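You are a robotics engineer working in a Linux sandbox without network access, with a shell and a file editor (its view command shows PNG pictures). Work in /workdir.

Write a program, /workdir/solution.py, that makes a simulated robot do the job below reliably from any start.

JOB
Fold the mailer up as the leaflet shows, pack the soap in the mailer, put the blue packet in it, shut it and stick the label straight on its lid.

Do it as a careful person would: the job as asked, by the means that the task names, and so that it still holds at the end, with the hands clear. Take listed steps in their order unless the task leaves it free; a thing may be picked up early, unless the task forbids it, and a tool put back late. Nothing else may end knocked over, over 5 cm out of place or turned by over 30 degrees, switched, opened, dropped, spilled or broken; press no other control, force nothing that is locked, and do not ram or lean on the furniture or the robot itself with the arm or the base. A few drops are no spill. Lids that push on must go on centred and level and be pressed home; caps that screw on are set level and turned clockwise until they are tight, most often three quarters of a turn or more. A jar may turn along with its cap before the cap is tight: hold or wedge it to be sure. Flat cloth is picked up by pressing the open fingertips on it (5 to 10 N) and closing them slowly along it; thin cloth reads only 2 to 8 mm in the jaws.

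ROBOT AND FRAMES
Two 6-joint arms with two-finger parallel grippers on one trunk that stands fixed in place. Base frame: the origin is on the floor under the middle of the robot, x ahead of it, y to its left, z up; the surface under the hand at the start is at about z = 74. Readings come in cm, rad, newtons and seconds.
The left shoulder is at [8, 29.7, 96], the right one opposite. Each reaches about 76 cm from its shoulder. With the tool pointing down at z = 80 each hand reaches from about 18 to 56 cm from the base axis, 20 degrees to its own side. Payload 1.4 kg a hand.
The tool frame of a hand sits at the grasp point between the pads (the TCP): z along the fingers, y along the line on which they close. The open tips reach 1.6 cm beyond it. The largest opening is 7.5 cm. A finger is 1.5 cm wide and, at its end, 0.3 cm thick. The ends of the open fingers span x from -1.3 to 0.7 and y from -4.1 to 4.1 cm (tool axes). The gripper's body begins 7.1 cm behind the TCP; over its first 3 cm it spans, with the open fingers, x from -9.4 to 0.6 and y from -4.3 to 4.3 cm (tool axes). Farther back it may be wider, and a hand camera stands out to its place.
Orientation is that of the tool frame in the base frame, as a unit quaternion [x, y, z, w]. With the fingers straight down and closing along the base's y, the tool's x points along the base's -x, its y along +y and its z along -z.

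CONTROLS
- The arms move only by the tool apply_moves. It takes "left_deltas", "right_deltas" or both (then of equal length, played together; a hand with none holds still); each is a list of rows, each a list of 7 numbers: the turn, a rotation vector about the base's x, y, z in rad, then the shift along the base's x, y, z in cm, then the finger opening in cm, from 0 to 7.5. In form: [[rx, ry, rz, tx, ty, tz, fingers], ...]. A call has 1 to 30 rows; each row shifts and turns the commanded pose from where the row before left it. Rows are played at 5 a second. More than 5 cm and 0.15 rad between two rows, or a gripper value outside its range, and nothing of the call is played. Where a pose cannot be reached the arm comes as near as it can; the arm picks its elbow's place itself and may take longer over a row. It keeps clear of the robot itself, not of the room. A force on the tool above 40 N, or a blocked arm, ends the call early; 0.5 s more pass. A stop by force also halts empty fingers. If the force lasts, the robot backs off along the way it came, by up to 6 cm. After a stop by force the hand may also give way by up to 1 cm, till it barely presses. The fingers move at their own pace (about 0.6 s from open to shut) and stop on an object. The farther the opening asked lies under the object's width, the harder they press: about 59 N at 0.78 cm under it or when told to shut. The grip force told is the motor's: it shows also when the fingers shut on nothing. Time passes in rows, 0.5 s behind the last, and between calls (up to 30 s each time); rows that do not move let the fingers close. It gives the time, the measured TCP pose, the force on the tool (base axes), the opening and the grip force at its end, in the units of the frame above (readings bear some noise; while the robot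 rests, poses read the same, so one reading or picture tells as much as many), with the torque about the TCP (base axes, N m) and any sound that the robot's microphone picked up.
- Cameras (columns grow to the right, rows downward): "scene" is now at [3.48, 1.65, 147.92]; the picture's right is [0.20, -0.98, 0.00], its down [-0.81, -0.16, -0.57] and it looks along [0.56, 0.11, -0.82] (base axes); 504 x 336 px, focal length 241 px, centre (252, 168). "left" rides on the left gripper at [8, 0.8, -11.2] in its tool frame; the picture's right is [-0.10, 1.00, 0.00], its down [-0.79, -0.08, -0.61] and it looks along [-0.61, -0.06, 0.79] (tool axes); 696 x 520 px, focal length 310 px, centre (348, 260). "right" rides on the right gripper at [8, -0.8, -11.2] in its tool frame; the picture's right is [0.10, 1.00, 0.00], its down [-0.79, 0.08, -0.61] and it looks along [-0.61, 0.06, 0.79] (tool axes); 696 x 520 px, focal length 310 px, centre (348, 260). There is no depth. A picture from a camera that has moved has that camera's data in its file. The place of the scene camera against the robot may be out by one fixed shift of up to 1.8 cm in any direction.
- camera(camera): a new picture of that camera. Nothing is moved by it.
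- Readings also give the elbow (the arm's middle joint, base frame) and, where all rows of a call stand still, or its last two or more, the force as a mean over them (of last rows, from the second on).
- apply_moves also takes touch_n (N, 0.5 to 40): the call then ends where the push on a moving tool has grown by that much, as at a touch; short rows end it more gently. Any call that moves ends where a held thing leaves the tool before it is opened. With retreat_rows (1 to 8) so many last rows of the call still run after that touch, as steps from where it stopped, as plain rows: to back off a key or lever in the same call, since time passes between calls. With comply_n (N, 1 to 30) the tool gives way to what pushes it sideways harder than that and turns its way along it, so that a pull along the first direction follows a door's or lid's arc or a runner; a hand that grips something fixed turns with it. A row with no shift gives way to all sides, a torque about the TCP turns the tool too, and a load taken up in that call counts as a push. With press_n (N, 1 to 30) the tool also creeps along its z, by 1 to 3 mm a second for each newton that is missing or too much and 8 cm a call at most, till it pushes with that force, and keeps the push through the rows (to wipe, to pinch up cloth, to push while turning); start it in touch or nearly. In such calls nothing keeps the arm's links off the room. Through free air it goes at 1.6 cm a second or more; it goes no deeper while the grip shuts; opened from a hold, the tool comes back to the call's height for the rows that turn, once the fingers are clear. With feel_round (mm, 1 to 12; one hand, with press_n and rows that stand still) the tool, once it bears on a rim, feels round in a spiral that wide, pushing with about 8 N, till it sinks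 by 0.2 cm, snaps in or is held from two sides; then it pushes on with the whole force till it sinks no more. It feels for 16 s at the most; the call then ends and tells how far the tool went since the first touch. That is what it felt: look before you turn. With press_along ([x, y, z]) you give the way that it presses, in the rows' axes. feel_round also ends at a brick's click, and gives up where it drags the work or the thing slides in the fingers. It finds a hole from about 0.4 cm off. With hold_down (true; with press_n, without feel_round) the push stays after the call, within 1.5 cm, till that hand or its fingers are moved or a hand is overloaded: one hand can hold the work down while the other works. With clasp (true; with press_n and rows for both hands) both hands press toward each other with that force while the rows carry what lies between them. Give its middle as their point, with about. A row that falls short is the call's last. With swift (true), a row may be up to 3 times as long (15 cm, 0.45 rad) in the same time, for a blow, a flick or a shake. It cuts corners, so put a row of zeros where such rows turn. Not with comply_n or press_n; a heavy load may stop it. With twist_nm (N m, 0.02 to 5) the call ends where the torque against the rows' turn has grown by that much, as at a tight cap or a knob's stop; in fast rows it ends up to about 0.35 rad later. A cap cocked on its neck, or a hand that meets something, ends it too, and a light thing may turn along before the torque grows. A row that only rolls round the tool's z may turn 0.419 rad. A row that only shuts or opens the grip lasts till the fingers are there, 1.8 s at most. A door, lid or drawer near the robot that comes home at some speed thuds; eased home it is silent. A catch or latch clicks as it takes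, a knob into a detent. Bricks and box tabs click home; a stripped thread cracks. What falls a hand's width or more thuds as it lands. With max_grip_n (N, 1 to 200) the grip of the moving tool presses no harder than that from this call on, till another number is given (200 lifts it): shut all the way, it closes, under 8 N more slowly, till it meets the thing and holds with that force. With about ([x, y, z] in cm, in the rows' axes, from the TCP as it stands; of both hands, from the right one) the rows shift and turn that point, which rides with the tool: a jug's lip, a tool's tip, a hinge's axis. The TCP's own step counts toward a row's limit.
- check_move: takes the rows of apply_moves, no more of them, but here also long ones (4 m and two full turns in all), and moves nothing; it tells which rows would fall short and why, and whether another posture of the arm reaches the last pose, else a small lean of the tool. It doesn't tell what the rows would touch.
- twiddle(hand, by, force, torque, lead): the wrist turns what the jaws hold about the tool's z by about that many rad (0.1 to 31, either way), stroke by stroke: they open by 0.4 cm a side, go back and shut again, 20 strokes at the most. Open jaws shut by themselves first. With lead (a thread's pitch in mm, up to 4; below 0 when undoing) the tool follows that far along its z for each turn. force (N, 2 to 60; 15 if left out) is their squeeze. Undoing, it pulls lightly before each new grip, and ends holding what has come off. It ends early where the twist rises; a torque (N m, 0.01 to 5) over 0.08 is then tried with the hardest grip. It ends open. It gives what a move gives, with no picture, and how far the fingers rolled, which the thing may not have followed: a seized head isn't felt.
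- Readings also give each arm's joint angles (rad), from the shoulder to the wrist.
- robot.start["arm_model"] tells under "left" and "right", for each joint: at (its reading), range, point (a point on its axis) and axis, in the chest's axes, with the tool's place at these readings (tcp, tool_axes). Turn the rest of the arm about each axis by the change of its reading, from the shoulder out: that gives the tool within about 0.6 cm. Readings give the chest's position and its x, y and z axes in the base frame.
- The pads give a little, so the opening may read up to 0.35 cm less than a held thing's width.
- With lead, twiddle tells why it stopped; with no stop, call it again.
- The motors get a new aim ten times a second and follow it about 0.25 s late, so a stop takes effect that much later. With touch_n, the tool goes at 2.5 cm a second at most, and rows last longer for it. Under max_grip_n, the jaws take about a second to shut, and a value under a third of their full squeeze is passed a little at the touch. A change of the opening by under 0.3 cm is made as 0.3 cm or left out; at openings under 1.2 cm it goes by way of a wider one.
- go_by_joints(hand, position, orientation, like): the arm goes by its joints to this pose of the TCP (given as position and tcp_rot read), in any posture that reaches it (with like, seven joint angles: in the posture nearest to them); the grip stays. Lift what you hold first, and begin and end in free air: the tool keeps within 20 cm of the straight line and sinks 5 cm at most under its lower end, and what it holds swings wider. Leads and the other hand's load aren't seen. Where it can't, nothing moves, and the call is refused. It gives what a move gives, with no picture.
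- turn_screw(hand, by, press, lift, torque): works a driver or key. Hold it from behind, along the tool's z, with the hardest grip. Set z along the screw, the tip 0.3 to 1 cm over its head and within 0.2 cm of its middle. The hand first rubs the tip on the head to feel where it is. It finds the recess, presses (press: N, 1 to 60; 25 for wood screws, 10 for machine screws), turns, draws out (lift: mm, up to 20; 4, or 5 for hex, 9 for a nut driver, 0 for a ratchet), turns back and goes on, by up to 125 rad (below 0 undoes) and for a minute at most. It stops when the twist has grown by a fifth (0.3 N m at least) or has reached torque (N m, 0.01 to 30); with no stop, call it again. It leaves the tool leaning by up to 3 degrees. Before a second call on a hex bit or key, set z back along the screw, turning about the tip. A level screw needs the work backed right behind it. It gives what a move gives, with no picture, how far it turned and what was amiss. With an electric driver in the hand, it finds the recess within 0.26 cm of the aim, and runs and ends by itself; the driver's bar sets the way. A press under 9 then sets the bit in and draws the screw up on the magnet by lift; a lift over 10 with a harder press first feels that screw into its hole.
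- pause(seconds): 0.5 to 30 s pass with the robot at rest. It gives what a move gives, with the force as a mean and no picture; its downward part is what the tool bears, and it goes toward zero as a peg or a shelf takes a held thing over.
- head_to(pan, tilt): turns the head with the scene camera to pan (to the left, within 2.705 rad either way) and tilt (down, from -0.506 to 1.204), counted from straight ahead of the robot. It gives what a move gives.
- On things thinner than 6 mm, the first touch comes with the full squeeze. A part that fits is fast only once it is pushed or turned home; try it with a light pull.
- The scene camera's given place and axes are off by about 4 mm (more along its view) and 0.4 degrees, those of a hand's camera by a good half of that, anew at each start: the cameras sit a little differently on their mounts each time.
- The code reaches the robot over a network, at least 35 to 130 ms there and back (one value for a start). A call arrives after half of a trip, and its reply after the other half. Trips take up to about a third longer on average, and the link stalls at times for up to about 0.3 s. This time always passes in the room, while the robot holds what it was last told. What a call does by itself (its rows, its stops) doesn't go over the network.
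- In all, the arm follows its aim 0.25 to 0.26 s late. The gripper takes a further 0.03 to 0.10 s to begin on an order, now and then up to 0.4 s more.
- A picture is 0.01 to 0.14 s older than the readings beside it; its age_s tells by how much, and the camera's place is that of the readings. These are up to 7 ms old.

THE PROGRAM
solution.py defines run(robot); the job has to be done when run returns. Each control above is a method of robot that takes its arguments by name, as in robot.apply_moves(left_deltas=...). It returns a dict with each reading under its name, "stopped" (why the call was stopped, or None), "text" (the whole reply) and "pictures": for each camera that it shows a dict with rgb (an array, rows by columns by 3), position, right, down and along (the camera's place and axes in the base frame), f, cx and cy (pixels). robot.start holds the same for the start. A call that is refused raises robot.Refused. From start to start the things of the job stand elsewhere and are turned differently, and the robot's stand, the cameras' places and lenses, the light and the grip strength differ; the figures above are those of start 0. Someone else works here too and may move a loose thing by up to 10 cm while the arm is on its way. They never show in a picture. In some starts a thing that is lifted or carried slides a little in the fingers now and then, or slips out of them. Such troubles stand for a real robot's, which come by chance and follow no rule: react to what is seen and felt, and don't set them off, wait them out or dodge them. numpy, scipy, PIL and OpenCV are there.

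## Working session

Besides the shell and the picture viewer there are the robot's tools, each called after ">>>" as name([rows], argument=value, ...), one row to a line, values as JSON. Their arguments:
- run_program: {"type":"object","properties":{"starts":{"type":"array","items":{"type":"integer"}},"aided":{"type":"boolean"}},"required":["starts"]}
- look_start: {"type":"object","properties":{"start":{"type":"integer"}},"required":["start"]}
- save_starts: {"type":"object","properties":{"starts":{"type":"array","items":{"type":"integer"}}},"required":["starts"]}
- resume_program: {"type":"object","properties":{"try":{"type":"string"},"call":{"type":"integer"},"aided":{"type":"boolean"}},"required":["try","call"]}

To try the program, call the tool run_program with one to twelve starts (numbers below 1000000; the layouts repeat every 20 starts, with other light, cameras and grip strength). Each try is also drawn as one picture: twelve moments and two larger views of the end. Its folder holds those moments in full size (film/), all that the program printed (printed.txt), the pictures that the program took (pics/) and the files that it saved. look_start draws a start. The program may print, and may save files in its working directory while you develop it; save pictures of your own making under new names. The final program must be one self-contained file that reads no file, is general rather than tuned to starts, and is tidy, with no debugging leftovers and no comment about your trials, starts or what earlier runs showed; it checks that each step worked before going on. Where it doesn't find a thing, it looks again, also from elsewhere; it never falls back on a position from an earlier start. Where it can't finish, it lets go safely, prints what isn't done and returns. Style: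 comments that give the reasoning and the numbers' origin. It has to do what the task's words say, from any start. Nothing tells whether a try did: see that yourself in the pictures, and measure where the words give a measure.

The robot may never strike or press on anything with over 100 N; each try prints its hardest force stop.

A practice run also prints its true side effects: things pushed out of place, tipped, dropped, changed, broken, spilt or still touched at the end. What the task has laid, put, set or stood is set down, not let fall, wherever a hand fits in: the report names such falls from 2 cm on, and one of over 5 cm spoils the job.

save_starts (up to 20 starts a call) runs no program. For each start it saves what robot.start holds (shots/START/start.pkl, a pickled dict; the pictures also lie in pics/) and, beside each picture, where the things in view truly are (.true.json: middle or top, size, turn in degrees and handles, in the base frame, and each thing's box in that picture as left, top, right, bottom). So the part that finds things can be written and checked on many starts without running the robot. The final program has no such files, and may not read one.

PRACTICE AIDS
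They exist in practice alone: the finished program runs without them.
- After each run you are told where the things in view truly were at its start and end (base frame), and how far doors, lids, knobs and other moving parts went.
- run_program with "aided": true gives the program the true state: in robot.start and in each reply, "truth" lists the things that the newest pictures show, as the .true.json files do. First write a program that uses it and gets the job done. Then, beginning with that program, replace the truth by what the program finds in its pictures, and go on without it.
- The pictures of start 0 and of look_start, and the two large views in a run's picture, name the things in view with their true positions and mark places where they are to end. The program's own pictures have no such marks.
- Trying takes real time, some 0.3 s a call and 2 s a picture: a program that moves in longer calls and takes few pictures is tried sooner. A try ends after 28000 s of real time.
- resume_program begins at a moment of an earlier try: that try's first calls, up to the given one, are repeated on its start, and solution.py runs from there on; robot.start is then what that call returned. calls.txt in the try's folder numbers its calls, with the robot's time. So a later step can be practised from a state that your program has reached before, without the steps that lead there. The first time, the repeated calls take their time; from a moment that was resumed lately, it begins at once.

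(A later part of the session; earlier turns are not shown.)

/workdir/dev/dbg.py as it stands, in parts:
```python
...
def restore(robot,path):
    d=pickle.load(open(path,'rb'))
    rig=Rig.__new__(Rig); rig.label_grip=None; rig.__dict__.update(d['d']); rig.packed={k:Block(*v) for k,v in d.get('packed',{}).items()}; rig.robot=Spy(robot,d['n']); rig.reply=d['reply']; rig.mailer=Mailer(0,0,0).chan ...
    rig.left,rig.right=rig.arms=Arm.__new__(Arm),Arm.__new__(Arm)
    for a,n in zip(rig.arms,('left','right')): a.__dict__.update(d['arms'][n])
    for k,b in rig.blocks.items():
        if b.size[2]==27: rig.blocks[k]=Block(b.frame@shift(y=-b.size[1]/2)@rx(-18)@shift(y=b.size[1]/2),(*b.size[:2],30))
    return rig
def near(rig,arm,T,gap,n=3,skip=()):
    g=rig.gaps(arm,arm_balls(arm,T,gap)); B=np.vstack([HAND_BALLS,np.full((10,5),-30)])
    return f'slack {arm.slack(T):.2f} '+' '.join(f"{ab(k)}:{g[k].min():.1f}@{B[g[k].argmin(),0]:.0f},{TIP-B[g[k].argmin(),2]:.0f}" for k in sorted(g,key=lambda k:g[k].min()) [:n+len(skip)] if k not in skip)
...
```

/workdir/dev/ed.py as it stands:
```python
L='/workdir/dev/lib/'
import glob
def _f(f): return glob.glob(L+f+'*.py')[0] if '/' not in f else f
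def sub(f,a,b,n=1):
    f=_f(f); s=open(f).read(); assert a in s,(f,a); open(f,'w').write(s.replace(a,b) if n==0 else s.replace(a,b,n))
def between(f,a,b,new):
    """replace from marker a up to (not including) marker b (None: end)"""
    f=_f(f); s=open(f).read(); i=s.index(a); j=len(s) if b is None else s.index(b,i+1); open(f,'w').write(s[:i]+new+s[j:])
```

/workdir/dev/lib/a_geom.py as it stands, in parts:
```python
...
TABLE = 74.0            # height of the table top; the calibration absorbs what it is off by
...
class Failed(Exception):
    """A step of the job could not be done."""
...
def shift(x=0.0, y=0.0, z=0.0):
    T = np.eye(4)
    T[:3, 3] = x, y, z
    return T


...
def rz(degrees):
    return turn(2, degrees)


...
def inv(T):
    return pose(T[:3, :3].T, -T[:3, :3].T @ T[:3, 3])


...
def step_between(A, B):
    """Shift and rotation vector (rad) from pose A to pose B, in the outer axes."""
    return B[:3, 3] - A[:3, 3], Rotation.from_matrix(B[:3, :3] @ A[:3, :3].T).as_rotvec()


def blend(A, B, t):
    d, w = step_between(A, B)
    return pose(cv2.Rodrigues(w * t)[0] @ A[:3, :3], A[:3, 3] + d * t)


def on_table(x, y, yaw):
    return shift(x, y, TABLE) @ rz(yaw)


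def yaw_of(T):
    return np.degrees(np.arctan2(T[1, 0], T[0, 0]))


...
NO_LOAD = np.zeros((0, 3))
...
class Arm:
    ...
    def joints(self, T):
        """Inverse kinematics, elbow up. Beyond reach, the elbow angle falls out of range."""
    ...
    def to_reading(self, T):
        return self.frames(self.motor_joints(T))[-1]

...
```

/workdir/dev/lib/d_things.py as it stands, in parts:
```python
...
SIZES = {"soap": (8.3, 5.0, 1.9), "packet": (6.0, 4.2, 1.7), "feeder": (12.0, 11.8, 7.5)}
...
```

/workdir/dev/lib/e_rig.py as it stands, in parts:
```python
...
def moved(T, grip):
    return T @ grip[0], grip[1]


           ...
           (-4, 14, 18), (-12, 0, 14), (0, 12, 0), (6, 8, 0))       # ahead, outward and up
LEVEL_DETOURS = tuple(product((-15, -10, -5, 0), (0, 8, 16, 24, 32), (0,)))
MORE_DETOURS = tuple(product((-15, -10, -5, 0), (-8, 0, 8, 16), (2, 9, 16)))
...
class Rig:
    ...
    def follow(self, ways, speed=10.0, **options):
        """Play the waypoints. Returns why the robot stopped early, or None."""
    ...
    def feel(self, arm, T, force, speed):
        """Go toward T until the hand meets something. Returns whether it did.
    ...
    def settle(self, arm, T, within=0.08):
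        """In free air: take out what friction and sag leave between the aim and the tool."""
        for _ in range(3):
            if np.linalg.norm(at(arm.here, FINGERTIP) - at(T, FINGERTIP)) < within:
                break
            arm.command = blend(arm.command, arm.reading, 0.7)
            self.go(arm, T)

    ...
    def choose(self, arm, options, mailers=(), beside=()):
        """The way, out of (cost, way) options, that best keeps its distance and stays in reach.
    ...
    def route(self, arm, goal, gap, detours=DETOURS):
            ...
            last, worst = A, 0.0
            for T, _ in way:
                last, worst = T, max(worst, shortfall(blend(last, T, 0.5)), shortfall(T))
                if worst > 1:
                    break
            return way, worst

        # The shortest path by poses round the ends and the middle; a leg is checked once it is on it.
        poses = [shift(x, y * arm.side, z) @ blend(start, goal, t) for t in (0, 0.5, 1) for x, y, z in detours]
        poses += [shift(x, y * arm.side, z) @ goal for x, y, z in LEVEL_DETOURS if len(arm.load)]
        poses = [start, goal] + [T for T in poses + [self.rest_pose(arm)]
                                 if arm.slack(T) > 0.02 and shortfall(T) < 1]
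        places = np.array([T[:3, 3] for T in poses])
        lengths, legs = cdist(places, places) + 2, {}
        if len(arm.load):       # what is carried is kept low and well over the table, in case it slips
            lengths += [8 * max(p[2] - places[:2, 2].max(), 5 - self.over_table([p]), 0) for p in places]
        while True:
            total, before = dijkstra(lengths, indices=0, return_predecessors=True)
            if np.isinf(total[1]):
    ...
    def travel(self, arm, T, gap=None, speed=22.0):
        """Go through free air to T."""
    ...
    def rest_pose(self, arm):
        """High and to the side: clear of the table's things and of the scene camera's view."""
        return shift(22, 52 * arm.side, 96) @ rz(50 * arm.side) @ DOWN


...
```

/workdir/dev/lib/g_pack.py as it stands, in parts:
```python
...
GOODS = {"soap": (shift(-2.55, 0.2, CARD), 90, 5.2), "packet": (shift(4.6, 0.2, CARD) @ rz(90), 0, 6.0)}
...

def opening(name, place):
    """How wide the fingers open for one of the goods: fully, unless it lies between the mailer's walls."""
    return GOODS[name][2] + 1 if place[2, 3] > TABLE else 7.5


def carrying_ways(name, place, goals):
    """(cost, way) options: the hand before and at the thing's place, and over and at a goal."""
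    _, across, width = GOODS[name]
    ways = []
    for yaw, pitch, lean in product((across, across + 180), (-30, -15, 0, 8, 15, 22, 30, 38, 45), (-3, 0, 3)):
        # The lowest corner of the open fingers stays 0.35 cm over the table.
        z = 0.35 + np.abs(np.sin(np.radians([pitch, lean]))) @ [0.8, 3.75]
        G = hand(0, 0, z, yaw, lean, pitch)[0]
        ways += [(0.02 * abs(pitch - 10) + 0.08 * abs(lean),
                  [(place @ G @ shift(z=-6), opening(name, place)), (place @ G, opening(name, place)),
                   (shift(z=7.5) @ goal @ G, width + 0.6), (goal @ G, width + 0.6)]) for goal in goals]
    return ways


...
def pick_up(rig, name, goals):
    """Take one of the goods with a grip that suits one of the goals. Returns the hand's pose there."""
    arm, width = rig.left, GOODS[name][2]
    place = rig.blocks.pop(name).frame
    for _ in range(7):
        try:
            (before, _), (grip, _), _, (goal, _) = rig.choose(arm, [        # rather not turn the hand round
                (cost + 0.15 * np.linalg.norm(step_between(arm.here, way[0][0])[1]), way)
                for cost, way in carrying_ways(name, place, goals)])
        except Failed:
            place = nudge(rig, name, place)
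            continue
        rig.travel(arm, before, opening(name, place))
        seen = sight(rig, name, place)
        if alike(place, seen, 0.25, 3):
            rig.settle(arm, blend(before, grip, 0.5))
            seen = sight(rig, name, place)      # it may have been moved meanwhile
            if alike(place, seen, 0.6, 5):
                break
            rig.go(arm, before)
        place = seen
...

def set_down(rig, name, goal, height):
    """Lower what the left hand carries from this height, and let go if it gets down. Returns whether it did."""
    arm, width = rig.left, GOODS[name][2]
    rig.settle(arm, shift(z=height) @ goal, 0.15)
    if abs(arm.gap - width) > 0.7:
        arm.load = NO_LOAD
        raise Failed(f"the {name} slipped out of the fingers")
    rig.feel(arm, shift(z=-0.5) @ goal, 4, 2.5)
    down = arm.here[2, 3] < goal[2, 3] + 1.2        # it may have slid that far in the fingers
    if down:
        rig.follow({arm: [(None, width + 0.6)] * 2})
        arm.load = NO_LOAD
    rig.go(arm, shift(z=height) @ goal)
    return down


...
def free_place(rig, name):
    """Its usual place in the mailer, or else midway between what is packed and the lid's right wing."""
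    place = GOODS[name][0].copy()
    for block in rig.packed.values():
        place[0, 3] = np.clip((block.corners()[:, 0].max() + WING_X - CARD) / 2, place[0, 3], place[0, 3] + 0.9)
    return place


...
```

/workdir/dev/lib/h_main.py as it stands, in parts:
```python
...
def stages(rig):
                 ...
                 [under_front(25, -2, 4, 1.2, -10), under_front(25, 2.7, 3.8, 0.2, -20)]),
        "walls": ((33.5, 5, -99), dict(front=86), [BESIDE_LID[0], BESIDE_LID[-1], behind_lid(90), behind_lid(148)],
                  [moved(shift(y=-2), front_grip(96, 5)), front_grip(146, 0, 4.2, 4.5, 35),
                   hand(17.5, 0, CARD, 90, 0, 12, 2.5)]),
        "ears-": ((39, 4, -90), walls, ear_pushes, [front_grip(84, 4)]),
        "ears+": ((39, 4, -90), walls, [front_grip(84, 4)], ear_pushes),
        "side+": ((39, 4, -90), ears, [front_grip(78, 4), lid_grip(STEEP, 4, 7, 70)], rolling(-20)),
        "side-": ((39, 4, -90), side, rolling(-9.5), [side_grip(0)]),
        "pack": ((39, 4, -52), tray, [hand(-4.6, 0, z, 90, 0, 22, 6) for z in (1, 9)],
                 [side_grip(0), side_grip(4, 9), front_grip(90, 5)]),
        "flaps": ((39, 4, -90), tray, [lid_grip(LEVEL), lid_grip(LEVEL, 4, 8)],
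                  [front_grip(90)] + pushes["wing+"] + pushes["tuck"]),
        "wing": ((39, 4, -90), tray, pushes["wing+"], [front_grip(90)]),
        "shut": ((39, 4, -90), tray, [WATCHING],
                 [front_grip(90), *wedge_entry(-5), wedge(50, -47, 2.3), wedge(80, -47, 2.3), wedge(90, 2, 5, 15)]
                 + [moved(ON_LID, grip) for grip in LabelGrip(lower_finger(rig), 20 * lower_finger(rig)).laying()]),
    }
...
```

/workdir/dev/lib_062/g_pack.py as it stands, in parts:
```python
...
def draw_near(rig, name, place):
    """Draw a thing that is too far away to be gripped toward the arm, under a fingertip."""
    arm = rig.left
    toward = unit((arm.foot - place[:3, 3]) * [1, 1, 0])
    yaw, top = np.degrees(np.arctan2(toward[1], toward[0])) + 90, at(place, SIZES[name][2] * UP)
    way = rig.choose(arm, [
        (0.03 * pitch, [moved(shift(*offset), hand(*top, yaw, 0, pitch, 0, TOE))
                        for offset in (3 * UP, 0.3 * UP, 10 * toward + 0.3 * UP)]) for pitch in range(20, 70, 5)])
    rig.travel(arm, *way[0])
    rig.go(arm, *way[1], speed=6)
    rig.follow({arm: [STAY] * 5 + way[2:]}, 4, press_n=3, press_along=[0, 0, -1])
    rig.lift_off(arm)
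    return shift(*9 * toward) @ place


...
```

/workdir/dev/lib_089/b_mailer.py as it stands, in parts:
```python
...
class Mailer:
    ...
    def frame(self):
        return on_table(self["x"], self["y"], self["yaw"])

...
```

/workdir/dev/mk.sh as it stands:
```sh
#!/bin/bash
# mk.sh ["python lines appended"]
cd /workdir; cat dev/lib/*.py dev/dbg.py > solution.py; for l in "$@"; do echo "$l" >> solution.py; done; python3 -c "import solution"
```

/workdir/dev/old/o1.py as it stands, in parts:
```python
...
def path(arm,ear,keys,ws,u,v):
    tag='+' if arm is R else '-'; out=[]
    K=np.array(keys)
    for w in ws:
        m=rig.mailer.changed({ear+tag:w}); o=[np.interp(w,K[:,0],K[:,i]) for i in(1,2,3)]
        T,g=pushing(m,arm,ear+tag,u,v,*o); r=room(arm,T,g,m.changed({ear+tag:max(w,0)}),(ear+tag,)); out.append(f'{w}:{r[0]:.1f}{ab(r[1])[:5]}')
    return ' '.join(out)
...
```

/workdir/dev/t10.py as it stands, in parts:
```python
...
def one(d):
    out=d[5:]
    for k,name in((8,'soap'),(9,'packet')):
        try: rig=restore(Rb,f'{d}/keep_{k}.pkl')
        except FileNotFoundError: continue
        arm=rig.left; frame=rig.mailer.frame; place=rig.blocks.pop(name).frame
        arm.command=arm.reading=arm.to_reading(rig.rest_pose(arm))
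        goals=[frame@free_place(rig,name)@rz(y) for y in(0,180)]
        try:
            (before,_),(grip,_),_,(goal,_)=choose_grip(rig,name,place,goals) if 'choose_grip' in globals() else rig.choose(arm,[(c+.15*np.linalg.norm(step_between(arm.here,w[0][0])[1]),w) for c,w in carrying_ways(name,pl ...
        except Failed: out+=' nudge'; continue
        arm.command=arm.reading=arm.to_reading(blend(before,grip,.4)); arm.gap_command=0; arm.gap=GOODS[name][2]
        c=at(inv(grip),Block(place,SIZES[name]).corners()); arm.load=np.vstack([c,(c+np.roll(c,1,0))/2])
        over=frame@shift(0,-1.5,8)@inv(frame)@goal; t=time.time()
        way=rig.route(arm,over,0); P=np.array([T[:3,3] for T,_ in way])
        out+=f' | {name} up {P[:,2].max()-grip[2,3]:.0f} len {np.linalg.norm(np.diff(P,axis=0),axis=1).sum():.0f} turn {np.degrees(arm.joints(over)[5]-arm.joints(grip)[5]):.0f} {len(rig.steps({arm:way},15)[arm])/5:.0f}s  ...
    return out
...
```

```bash
cd /workdir; dev/lg 132 9 200 91; cat > /tmp/t.py <<'E'
import sys; sys.path.insert(0,'/workdir/dev'); sys.path.insert(0,'/workdir')
from vv import *
class Rb: start={}; Refused=Exception
name='packet'; rig=restore(Rb,'runs/089_start132/keep_9b.pkl'); arm=rig.left; frame=rig.mailer.frame
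place=frame@shift(-2.5,0,2.2)@rz(96)
goals=[frame@free_place(rig,name)@rz(y) for y in(0,180)]
way=rig.choose(arm,carrying_ways(name,place,goals))
for T,g in way: print(g,near(rig,arm,T,g))
E
python3 /tmp/t.py
```

```text
STEP 9 packing the blue packet call 409 t=732 real=0
   SEE pack:2 410s x=39.4(-0.1) y=4.1(-0.4) yaw=-53(-0.9) lid=-2 mis=0.001 0s | x=39.5 y=4.5 yaw=-52 soap=38.2,6.4,75.2,128,0 packet=38.7,8.1,77,44,0 label=53.7,-37.1,81.5,-79,0 feeder=58.2,-36.2,77.7
   FIND goods packet 411s 0.59 [39.5  7.7 42.5] |
   FIND goods packet 411s 0.65 [38.5  7.6 42.5] |
742 nudge:17 travel L | rim-=80 back=89 side-=90 front=89 rim+=79 inner+=100 be+=89 side+=90
746 nudge:19 follow L e0.2,0.3,-0.4 | fe+=89 packet=38.5,7.1,77,44,0
747 nudge:20 lift_off L e0.0,0.2,-0.7 |
   FIND goods packet 418l 0.77 [38.2  6.8 43.5] | inner-=99
753 pick_up:12 travel L | lid=-2
   FIND goods packet 420l 0.82 [38.4  6.9 43.5] |
754 pick_up:15 settle L | tilt=2
   FIND goods packet 422l 0.61 [38.9  6.3 41.5] |
755 pick_up:19 go L | x=40.1 yaw=-49 tilt=0 soap=38.7,6.6,75.2,131,0 packet=39,7.2,77,47,0
   FIND goods packet 425l 0.51 [39.8  6.1 40.5] |
762 nudge:17 travel L g1.6 |
765 nudge:19 follow L e0.4,-0.2,-0.5 |
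766 nudge:20 lift_off L e-0.0,0.1,-1.0 |
   FIND goods packet 431l 0.79 [39.   6.9 46.5] | fe-=89
774 nudge:17 travel L g1.49 |
777 nudge:19 follow L e0.3,-0.1,-0.5 | packet=38.6,6.7,77,47,0
778 nudge:20 lift_off L e0.0,-0.0,-0.8 |
   SEE pack:17 438s x=40.1(-0.1) y=4.3(-0.5) yaw=-51(-0.8) lid=-3 mis=0.004 0s |
   FIND goods packet 439s 0.56 [39.5  6.5 45. ] |
   FIND goods packet 439s 0.64 [38.4  6.3 45. ] |
DONE x=40.1 y=4.5 yaw=-49.3 back=89 be+=89 front=89 fe+=89 fe-=89 inner+=100 inner-=99 rim+=79 rim-=80 side+=90 side-=90
UNTIL call 439
END 786.1 real 66
7.0 slack 1.02 tuck:0.5@-7,7 lid:0.9@-0,7 wing-:1.0@-0,7
7.0 slack 1.05 lid:-0.3@-7,7 front:0.2@0,3 back:0.8@-2,2
6.6 slack 0.96 tuck:0.1@-0,7 lid:0.1@-0,7 wing+:1.0@-5,6
6.6 slack 1.19 lid:-0.3@-0,7 wing+:-0.1@-7,7 front:0.1@-0,5
```

```bash
cd /workdir && sed -i 's/^place=frame@shift(-2.5,0,2.2)@rz(96)/GOODS["packet"]=(shift(5.0,0.2,CARD)@rz(90),90,4.2); place=frame@shift(-2.5,0,2.2)@rz(96)/' /tmp/t.py && python3 /tmp/t.py; dev/rs 89:132:9b "UNTIL=9" 'GOODS["packet"]=(shift(5.0,0.2,CARD)@rz(90),90,4.2)'
```

```text
5.2 slack 0.44 front:2.8@1,0 inner-:4.1@1,0 rim-:4.1@1,0
5.2 slack 0.53 lid:1.7@-7,7 tuck:1.8@-8,10 front:2.1@-0,5
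4.8 slack 0.61 tuck:2.1@-7,7 lid:2.7@-5,6 wing+:2.9@-5,6
4.8 slack 0.63 inner+:-0.3@-0,5 rim+:-0.1@-0,5 fe+:0.3@0,4
089_start132 409
```

>>> resume_program(try="089_start132", call=409, aided=true)

```text
start 132: the program ran to its end; ended at 761 s after 19 calls; force stops 0; side effects: blue packet was let fall 4 cm into its place; picture: runs/092_start132/film.png
truly, at the start (base frame, cm): mailer middle [48.4, -17.4, 74.1], turned -16.0 degrees; soap middle [32.8, 33.6, 74.9], turned -144.0 degrees; mailer inside top [48.5, -17.0, 74.3], turned -16.0 degrees; blue packet middle [30.4, 2.0, 74.8], turned -117.0 degrees; label middle [53.7, -37.1, 81.5], turned -79.0 degrees; mailer left front ear middle [35.5, -21.6, 74.1], turned to -0.0 degrees (shut 90.0, open 0.0); mailer left wall top middle [34.0, -13.2, 74.1], turned to -0.0 degrees (shut 90.0, open 0.0); mailer left outer wall middle [36.9, -14.0, 74.1], turned to -0.0 degrees (shut 90.0, open 0.0); mailer left inner wall middle [31.2, -12.4, 74.1], turned to -0.0 degrees (shut 90.0, open 0.0); mailer front wall middle [46.2, -24.8, 74.1], turned to 0.0 degrees (shut 90.0, open 0.0); mailer left lid wing middle [43.0, 0.3, 74.1], turned to 0.0 degrees (shut 90.0, open 0.0); mailer left back ear middle [39.8, -6.9, 74.1], turned to 0.0 degrees (shut 90.0, open 0.0); mailer back wall middle [50.6, -9.9, 74.1], turned to -0.0 degrees (shut 90.0, open 0.0); mailer right front ear middle [57.1, -27.9, 74.1], turned to -0.0 degrees (shut 90.0, open 0.0); label feeder middle [58.2, -36.2, 77.7], turned -79.0 degrees; mailer lid middle [52.7, -2.5, 74.1], turned to -0.0 degrees (shut 90.0, open 0.0)
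truly, at the end (base frame, cm): mailer middle [40.5, 4.8, 74.1], turned -47.0 degrees; soap middle [39.0, 6.7, 75.2], turned 133.0 degrees; mailer inside top [40.8, 5.1, 74.3], turned -47.0 degrees; blue packet middle [41.6, 1.1, 76.2], turned 41.0 degrees; label middle [53.7, -37.1, 81.5], turned -79.0 degrees; folded red t-shirt middle [46.9, 55.5, 77.1], turned -89.0 degrees; folded red t-shirt middle [47.2, 55.9, 75.0], turned -91.0 degrees; bottle cap middle [43.7, -80.5, 75.1], turned 90.0 degrees; mailer left lid wing middle [37.6, 15.9, 84.5], turned to 0.0 degrees (shut 90.0, open 0.0); label feeder middle [58.2, -36.2, 77.7], turned -79.0 degrees
truly, parts that move: mailer left front ear turns from 90 (shut) to 0 (open) degrees: -0 at the start, -0 to 89.4 on the way, 89.4 at the end; mailer left wall top turns from 90 (shut) to 0 (open) degrees: -0 at the start, -0 to 80 on the way, 80 at the end; mailer left outer wall turns from 90 (shut) to 0 (open) degrees: -0 at the start, -0 to 89.5 on the way, 89.5 at the end; mailer left inner wall turns from 90 (shut) to 0 (open) degrees: -0 at the start, -0 to 99.1 on the way, 99.1 at the end; mailer front wall turns from 90 (shut) to 0 (open) degrees: 0 at the start, 0 to 89.4 on the way, 89.4 at the end; mailer left lid wing turns from 90 (shut) to 0 (open) degrees: 0 at the start, 0 to 0 on the way, 0 at the end; mailer left back ear turns from 90 (shut) to 0 (open) degrees: 0 at the start, 0 to 0 on the way, 0 at the end; mailer back wall turns from 90 (shut) to 0 (open) degrees: -0 at the start, -0 to 89.2 on the way, 89.2 at the end
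The packet stays in the mailer as it fell: the packet slipped out of the fingers.
```

```bash
cd /workdir; dev/lg 132 9 200 92; python3 dev/vv.py 132:92 $(ls runs/092_start132 | grep view_ | tail -6 | sed 's/view_//;s/_.*//')
```

```text
STEP 9 packing the blue packet call 409 t=732 real=0
   SEE pack:2 410s x=39.4(-0.1) y=4.1(-0.4) yaw=-53(-0.9) lid=-2 mis=0.001 0s | x=39.5 y=4.5 yaw=-52 soap=38.2,6.4,75.2,128,0 packet=38.7,8.1,77,44,0 label=53.7,-37.1,81.5,-79,0 feeder=58.2,-36.2,77.7
   FIND goods packet 411s 0.59 [39.5  7.7 42.5] |
   FIND goods packet 411s 0.65 [38.5  7.6 42.5] |
739 pick_up:12 travel L | rim-=80 front=89 side-=90 back=89 rim+=79 inner+=100 fe+=89 side+=90
   FIND goods packet 413l 0.89 [38.4  7.6 43. ] | inner-=99 fe-=89
   FIND goods packet 417l 0.85 [38.5  7.7 43. ] |
744 pick_up:23 feel L | tilt=3
748 pick_up:25 follow L g4.14 | x=40.5 y=4.9 yaw=-47 tilt=0 soap=39.1,6.7,75.2,133,0 packet=39.3,8.6,77.1,44,0
749 pick_up:30 go L g4.14 | packet=37.9,7.6,80,44,0
   TEXT stopped in row 6 (left hand): the held thing left the tool; the commanded pose is now the measured one
751 lay_in:4 travel L g3.39 | packet=41.6,1.1,76.2,41,34
   SEE lay_in:6 422s,423l x=40.4(-0.2) y=4.4(-0.4) yaw=-48(-1.1) lid=-3(-3) mis=0.008 0s |
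752 lay_in:7 travel L g1.01 |
   SEE pack:17 427s x=40.5(-0.0) y=4.4(-0.4) yaw=-48(-1.1) lid=-3 mis=0.008 0s |
   FIND goods packet 428s 0.52 [42.2  1.5 42.5] |
DONE x=40.5 y=4.9 yaw=-47.1 back=89 front=89 fe+=89 fe-=89 inner+=100 inner-=99 rim+=79 rim-=80 side+=90 side-=90
UNTIL call 428
END 760.2 real 45
```

View /workdir/v/a.png

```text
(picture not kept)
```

```bash
cd /workdir && python3 - <<'E'
import sys; sys.path.insert(0,'dev')
from ed import *
between('g_',"def opening","def carrying_ways",'''def grip_on(name, place):
    """The direction and the width across which one of the goods is gripped, and the fingers' gap before."""
    if place[2, 3] > TABLE:     # between the mailer's walls there is room only across its narrow side
        return 90, SIZES[name][1], SIZES[name][1] + 1.2
    return *GOODS[name][1:], 7.5


''')
sub('g_',"    _, across, width = GOODS[name]\n","    across, width, gap = grip_on(name, place)\n")
sub('g_',"[(place @ G @ shift(z=-6), opening(name, place)), (place @ G, opening(name, place)),","[(place @ G @ shift(z=-6), gap), (place @ G, gap),")
sub('g_',"""    arm, width = rig.left, GOODS[name][2]
    place = rig.blocks.pop(name).frame
""","""    arm, place = rig.left, rig.blocks.pop(name).frame
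    _, width, gap = grip_on(name, place)
""")
sub('g_',"rig.travel(arm, before, opening(name, place))","rig.travel(arm, before, gap)")
sub('g_',"""    arm, width = rig.left, GOODS[name][2]
    rig.settle(arm, shift(z=height) @ goal, 0.15)
    if abs(arm.gap - width) > 0.7:
        arm.load = NO_LOAD
        raise Failed(f"the {name} slipped out of the fingers")
    rig.feel(arm, shift(z=-0.5) @ goal, 4, 2.5)
""","""    arm = rig.left
    rig.settle(arm, shift(z=height) @ goal, 0.15)
    check_held(arm, name)
    rig.feel(arm, shift(z=-0.5) @ goal, 4, 2.5)
    check_held(arm, name)
""")
sub('g_',"rig.follow({arm: [(None, width + 0.6)] * 2})","rig.follow({arm: [(None, arm.gap + 0.65)] * 2})")
sub('g_',"def set_down(",'''def check_held(arm, name):
    if arm.gap < SIZES[name][1] - 0.6:
        arm.load = NO_LOAD
        raise Failed(f"the {name} slipped out of the fingers")


def set_down(''')
sub('h_','"pack": ((39, 4, -52)','"pack": ((42, 4, -52)')
E
sed -i "s/^        arm=rig.left; frame=rig.mailer.frame; place/        if k==8: site=choose_site(rig,*stages(rig)['pack']); out+=f' {site[0,3]:.0f},{site[1,3]:.0f},{yaw_of(site):.0f}'\n        rig.mailer=rig.mailer.moved(site); out+=f' room {room_round(rig,name,rig.mailer):.0f}'\n&/" dev/t10.py; dev/mk.sh; python3 dev/t10.py | sed 's/turn [-0-9]* //g; s/ cpu [0-9.]*//g'
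```

```text
082_start100 42,4,-52 room 18 | soap up 9 len 43 8s edge 5 room 31 | packet up 29 len 77 8s edge 14
082_start101 42,4,-52 room 28 | soap up 9 len 47 7s edge 12 room 20 | packet up 9 len 47 11s edge 12
082_start102 42,4,-52 room 28 | soap up 9 len 47 7s edge 8 room 21 | packet up 9 len 51 6s edge 7
082_start103 42,4,-52 room 20 | soap up 9 len 47 4s edge 9 room 16 | packet up 9 len 43 6s edge 9
082_start104 45,6,-48 room 27 | soap up 9 len 53 10s edge 7 room 18 | packet up 9 len 56 9s edge 7
082_start105 42,4,-52 room 19 | soap up 9 len 44 8s edge 5 room 20 | packet up 9 len 46 5s edge 5
082_start108 42,4,-52 room 17 | soap up 9 len 37 6s edge 12 room 23 | packet up 9 len 56 10s edge 11
082_start110 42,4,-52 room 14 | soap up 9 len 37 8s edge 8 room 18 | packet up 9 len 57 9s edge 8
082_start111
082_start112 42,4,-52 room 18 | soap up 9 len 36 6s edge 5 room 20 | packet up 9 len 58 12s edge 4
082_start113
082_start116 42,4,-52 room 17 | soap up 9 len 40 10s edge 10 room 19 | packet up 9 len 51 11s edge 10
089_start106 42,4,-52 room 17 | soap up 9 len 40 10s edge 9 room 19 | packet up 9 len 54 6s edge 9
089_start107 41,6,-52 room 18 | soap up 9 len 36 4s edge 5 room 29 nudge
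089_start109 42,4,-52 room 22 | soap up 9 len 41 4s edge 11 room 25 | packet up 9 len 48 6s edge 8
089_start114 42,4,-52 room 20 | soap up 9 len 41 4s edge 10 room 17 | packet up 9 len 47 11s edge 9
089_start115 42,4,-52 room 22 | soap up 9 len 43 8s edge 10 room 21 | packet up 9 len 57 11s edge 11
089_start117 42,8,-52 room 21 | soap up 9 len 45 12s edge 12 room 28 | packet up 9 len 60 12s edge 12
089_start118 42,4,-52 room 22 | soap up 9 len 43 5s edge 10 room 21 | packet up 9 len 52 6s edge 10
089_start119 42,4,-52 room 19 | soap up 9 len 41 4s edge 10 room 19 | packet up 9 len 49 10s edge 10
089_start123 42,4,-52 room 20 | soap up 9 len 47 4s edge 9 room 16 | packet up 9 len 43 6s edge 8
089_start131 42,4,-52 room 17 | soap up 9 len 36 4s edge 10 room 21 | packet up 9 len 57 11s edge 9
089_start132 42,4,-52 room 18 | soap up 9 len 36 6s edge 5 room 20 | packet up 9 len 57 13s edge 4
089_start133 42,4,-52 room 26 | soap up 9 len 43 5s edge 9 room 21 | packet up 9 len 53 10s edge 8
```

```bash
cd /workdir && python3 - <<'E'
import sys; sys.path.insert(0,'dev')
from ed import *
sub('e_',"""        poses = [shift(x, y * arm.side, z) @ blend(start, goal, t) for t in (0, 0.5, 1) for x, y, z in detours]
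        poses += [shift(x, y * arm.side, z) @ goal for x, y, z in LEVEL_DETOURS if len(arm.load)]
""","""        poses = [shift(x, y * arm.side, z) @ blend(start, goal, t) for t in (0, 0.5, 1)
                 for x, y, z in detours + (LEVEL_DETOURS if len(arm.load) else ())]
""")
sub('e_',"LEVEL_DETOURS = tuple(product((-15, -10, -5, 0), (0, 8, 16, 24, 32), (0,)))","LEVEL_DETOURS = tuple(product((-15, -10, -5), (0, 8, 16, 24, 32), (0,)))")
E
dev/mk.sh; python3 dev/t10.py | sed 's/turn [-0-9]* //g; s/ room [0-9.]*//g; s/ len [0-9]*//g; s/_start//;s/ 42,4,-52//'; dev/rs 89:132:9b "UNTIL=9"
```

```text
082100 | soap up 9 6s edge 5 cpu 2.1 | packet up 29 8s edge 14 cpu 16.0
082101 | soap up 9 7s edge 12 cpu 2.5 | packet up 9 11s edge 12 cpu 3.7
082102 | soap up 9 7s edge 8 cpu 1.8 | packet up 9 6s edge 7 cpu 3.6
082103 | soap up 9 5s edge 9 cpu 2.8 | packet up 9 6s edge 9 cpu 2.7
082104 45,6,-48 | soap up 9 10s edge 7 cpu 3.9 | packet up 9 10s edge 7 cpu 5.9
082105 | soap up 9 6s edge 5 cpu 2.6 | packet up 9 5s edge 5 cpu 2.6
082108 | soap up 9 6s edge 12 cpu 1.6 | packet up 9 10s edge 11 cpu 4.6
082110 | soap up 9 8s edge 8 cpu 1.7 | packet up 9 9s edge 8 cpu 5.5
082111
082112 | soap up 9 6s edge 5 cpu 1.7 | packet up 9 12s edge 4 cpu 6.1
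082113
082116 | soap up 9 10s edge 10 cpu 2.5 | packet up 9 11s edge 10 cpu 4.5
089106 | soap up 9 10s edge 9 cpu 2.2 | packet up 9 6s edge 9 cpu 4.2
089107 41,6,-52 | soap up 9 4s edge 5 cpu 1.9 nudge
089109 | soap up 9 4s edge 11 cpu 1.6 | packet up 9 6s edge 8 cpu 2.6
089114 | soap up 9 4s edge 10 cpu 1.7 | packet up 9 10s edge 9 cpu 2.4
089115 | soap up 9 8s edge 10 cpu 2.2 | packet up 9 10s edge 11 cpu 6.8
089117 42,8,-52 | soap up 9 12s edge 12 cpu 5.7 | packet up 9 12s edge 12 cpu 1.9
089118 | soap up 9 5s edge 10 cpu 1.9 | packet up 9 6s edge 10 cpu 4.3
089119 | soap up 9 4s edge 10 cpu 1.7 | packet up 9 10s edge 10 cpu 2.3
089123 | soap up 9 5s edge 9 cpu 3.1 | packet up 9 6s edge 8 cpu 2.8
089131 | soap up 9 4s edge 10 cpu 1.3 | packet up 9 9s edge 9 cpu 5.0
089132 | soap up 9 6s edge 5 cpu 1.8 | packet up 9 10s edge 4 cpu 6.4
089133 | soap up 9 5s edge 9 cpu 1.1 | packet up 9 10s edge 8 cpu 2.5
089_start132 409
```

```bash
cd /workdir && cat > /tmp/t.py <<'E'
import sys; sys.path.insert(0,'/workdir/dev'); sys.path.insert(0,'/workdir')
from vv import *
class Rb: start={}; Refused=Exception
name='packet'; rig=restore(Rb,'runs/082_start100/keep_9.pkl'); rig.mailer=rig.mailer.moved(on_table(42,4,-52))
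arm=rig.left; frame=rig.mailer.frame; place=rig.blocks.pop(name).frame
arm.command=arm.reading=arm.to_reading(rig.rest_pose(arm))
goals=[frame@free_place(rig,name)@rz(y) for y in(0,180)]
(before,_),(grip,_),_,(goal,_)=rig.choose(arm,[(c+.15*np.linalg.norm(step_between(arm.here,w[0][0])[1]),w) for c,w in carrying_ways(name,place,goals)])
over=frame@shift(0,-1.5,8)@inv(frame)@goal; print(place[:2,3],yaw_of(place),(inv(frame)@over)[:3],arm.joints(grip),arm.joints(over))
for x,y,z in LEVEL_DETOURS: print(x,y,near(rig,arm,shift(x,y)@over,6,2))
E
python3 /tmp/t.py
```

```text
[58.53 44.79] -3.0000000000000004 [[-0.87  0.    0.5   4.06]
 [ 0.    1.   -0.   -1.3 ]
 [-0.5   0.   -0.87 10.44]] [-0.18  1.27  0.69  1.05  2.08  1.3 ] [ 0.65  0.6   1.63  0.4   1.44 -0.22]
-15 0 slack 0.91 trunk:0.1@9,14 inner-:5.3@0,1
-15 8 slack 0.66 trunk:0.1@9,14 front:3.4@1,0
-15 16 slack 0.50 trunk:0.1@9,14 wing-:4.7@-4,5
-15 24 slack 0.44 trunk:0.1@9,14 wing-:7.4@-7,7
-15 32 slack 0.51 trunk:0.8@9,14 table:8.8@1,0
-10 0 slack 1.05 front:3.5@1,0 trunk:4.9@9,14
-10 8 slack 0.82 rim-:3.1@1,0 inner-:3.3@1,0
-10 16 slack 0.67 wing-:0.4@-3,4 lid:2.4@-7,7
-10 24 slack 0.62 trunk:4.9@9,14 wing-:5.9@-5,6
-10 32 slack 0.68 trunk:5.3@9,14 table:8.8@1,0
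-5 0 slack 1.23 front:4.4@1,0 lid:5.1@-0,7
-5 8 slack 1.01 tuck:0.2@-0,7 lid:0.2@-0,7
-5 16 slack 0.87 tuck:1.4@-8,10 wing-:2.2@-3,4
-5 24 slack 0.82 wing-:2.4@-4,5 lid:5.5@-8,10
-5 32 slack 0.87 table:8.8@1,0 wing-:8.8@-7,7
```

```bash
cd /workdir && python3 - <<'E'
import sys; sys.path.insert(0,'dev')
from ed import *
sub('e_',"""        poses = [shift(x, y * arm.side, z) @ blend(start, goal, t) for t in (0, 0.5, 1)
                 for x, y, z in detours + (LEVEL_DETOURS if len(arm.load) else ())]
""","""        poses = [shift(x, y * arm.side, z) @ blend(start, goal, t) for t in (0, 0.5, 1) for x, y, z in detours]
        poses += [shift(x, y * arm.side) @ goal for x, y in LEVEL_DETOURS if len(arm.load)]
""")
sub('e_',"LEVEL_DETOURS = tuple(product((-15, -10, -5), (0, 8, 16, 24, 32), (0,)))","LEVEL_DETOURS = tuple(product((-15, -12.5, -10, -5, 0), (0, 8, 16, 24, 32)))")
E
dev/mk.sh; python3 dev/t10.py | grep -o "up [0-9]*\|edge [0-9]*" | tr '\n' ' '; dev/rs 89:132:9b "UNTIL=10"
```

```text
up 9 edge 5 up 9 edge 7 up 9 edge 12 up 9 edge 12 up 9 edge 8 up 9 edge 7 up 9 edge 9 up 9 edge 9 up 9 edge 7 up 9 edge 7 up 9 edge 5 up 9 edge 5 up 9 edge 12 up 9 edge 11 up 9 edge 8 up 9 edge 8 up 9 edge 5 up 9 edge 4 up 9 edge 10 up 9 edge 10 up 9 edge 9 up 9 edge 9 up 9 edge 5 up 9 edge 11 up 9 edge 8 up 9 edge 10 up 9 edge 9 up 9 edge 10 up 9 edge 11 up 9 edge 8 up 9 edge 12 up 9 edge 10 up 9 edge 10 up 9 edge 10 up 9 edge 10 up 9 edge 9 up 9 edge 9 up 9 edge 10 up 9 edge 9 up 9 edge 5 up 9 edge 4 up 9 edge 9 up 9 edge 8 089_start132 409
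```

>>> resume_program(try="089_start132", call=409, aided=true)

```text
start 132: the program ran to its end; ended at 975 s after 137 calls; force stops 0; side effects: none; picture: runs/093_start132/film.png
truly, at the start (base frame, cm): mailer middle [48.4, -17.4, 74.1], turned -16.0 degrees; soap middle [32.8, 33.6, 74.9], turned -144.0 degrees; mailer inside top [48.5, -17.0, 74.3], turned -16.0 degrees; blue packet middle [30.4, 2.0, 74.8], turned -117.0 degrees; label middle [53.7, -37.1, 81.5], turned -79.0 degrees; mailer left front ear middle [35.5, -21.6, 74.1], turned to -0.0 degrees (shut 90.0, open 0.0); mailer left wall top middle [34.0, -13.2, 74.1], turned to -0.0 degrees (shut 90.0, open 0.0); mailer left outer wall middle [36.9, -14.0, 74.1], turned to -0.0 degrees (shut 90.0, open 0.0); mailer left inner wall middle [31.2, -12.4, 74.1], turned to -0.0 degrees (shut 90.0, open 0.0); mailer front wall middle [46.2, -24.8, 74.1], turned to 0.0 degrees (shut 90.0, open 0.0); mailer left lid wing middle [43.0, 0.3, 74.1], turned to 0.0 degrees (shut 90.0, open 0.0); mailer left back ear middle [39.8, -6.9, 74.1], turned to 0.0 degrees (shut 90.0, open 0.0); mailer back wall middle [50.6, -9.9, 74.1], turned to -0.0 degrees (shut 90.0, open 0.0); mailer right front ear middle [57.1, -27.9, 74.1], turned to -0.0 degrees (shut 90.0, open 0.0); label feeder middle [58.2, -36.2, 77.7], turned -79.0 degrees; mailer lid middle [52.7, -2.5, 74.1], turned to -0.0 degrees (shut 90.0, open 0.0)
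truly, at the end (base frame, cm): mailer middle [39.4, 4.0, 74.1], turned -91.0 degrees; soap middle [39.8, 7.1, 75.2], turned 88.0 degrees; mailer inside top [39.8, 4.0, 74.3], turned -91.0 degrees; blue packet middle [39.9, -0.6, 75.1], turned 0.0 degrees; label middle [53.7, -37.1, 81.5], turned -79.0 degrees; folded red t-shirt middle [46.9, 55.5, 77.1], turned -89.0 degrees; folded red t-shirt middle [47.2, 55.9, 75.0], turned -91.0 degrees; bottle cap middle [43.7, -80.5, 75.1], turned 90.0 degrees; label feeder middle [58.2, -36.2, 77.7], turned -79.0 degrees
truly, parts that move: mailer left front ear turns from 90 (shut) to 0 (open) degrees: -0 at the start, -0 to 89.4 on the way, 89.4 at the end; mailer left wall top turns from 90 (shut) to 0 (open) degrees: -0 at the start, -0 to 80.1 on the way, 80.1 at the end; mailer left outer wall turns from 90 (shut) to 0 (open) degrees: -0 at the start, -0 to 89.5 on the way, 89.5 at the end; mailer left inner wall turns from 90 (shut) to 0 (open) degrees: -0 at the start, -0 to 99.1 on the way, 99 at the end; mailer front wall turns from 90 (shut) to 0 (open) degrees: 0 at the start, 0 to 89.9 on the way, 89.5 at the end; mailer left lid wing turns from 90 (shut) to 0 (open) degrees: 0 at the start, 0 to 2.2 on the way, 0.7 at the end; mailer left back ear turns from 90 (shut) to 0 (open) degrees: 0 at the start, 0 to 89.4 on the way, 89.4 at the end; mailer back wall turns from 90 (shut) to 0 (open) degrees: -0 at the start, -0 to 89.9 on the way, 89.6 at the end
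The packet stays in the mailer as it fell: the packet is not to be seen in the mailer.
```

```bash
cd /workdir; dev/lg 132 9 150 93 | tail -22
```

```text
STEP 9 packing the blue packet call 409 t=732 real=0
   SEE pack:2 410s x=39.4(-0.1) y=4.1(-0.4) yaw=-53(-0.9) lid=-2 mis=0.001 0s | x=39.5 y=4.5 yaw=-52 soap=38.2,6.4,75.2,128,0 packet=38.7,8.1,77,44,0 
   FIND goods packet 411s 0.59 [39.5  7.7 42.5] |
   FIND goods packet 411s 0.65 [38.5  7.6 42.5] |
741 pick_up:12 travel L | rim-=80 front=89 side-=90 back=89 rim+=79 inner+=100 fe+=89 side+=90
   FIND goods packet 413l 0.64 [38.5  7.7 43.5] | fe-=89 inner-=99
   FIND goods packet 416l 0.5 [38.5  7.7 43. ] |
749 pick_up:25 follow L g4.13 |
750 pick_up:30 go L g4.13 | packet=36.9,7,79.8,44,0
751 lay_in:4 travel L g4.13 | packet=41.7,0.1,83,39,0
   SEE lay_in:6 421s,422l x=39.4(-0.1) y=4.0(-0.5) yaw=-53(-0.5) lid=-7(-7) mis=0.001 0s |
753 lay_in:7 travel L g4.13 |
754 set_down:3 settle L g4.13 | packet=42.6,0.8,81,39,0
754 set_down:3 settle L g4.13 |
755 set_down:3 settle L g4.13 |
759 set_down:5 feel L g4.13 | packet=42.8,1,75.1,39,0
760 set_down:5 feel L g4.13 |
761 set_down:9 follow L | y=4.1 soap=37.9,6.8,75.2,128,0
   FIND goods packet 432l 0.45 None |
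   SEE pack:17 434s x=39.6(-0.0) y=3.6(-0.5) yaw=-52(-1.0) lid=-2 mis=0.001 0s |
   FIND goods packet 435s 0.7 [42.8  0.4 37.5] |
DONE x=39.5 y=4.1 yaw=-52.0 back=89 front=89 fe+=89 fe-=89 inner+=100 inner-=99 rim+=79 rim-=80 side+=90 side-=90
```

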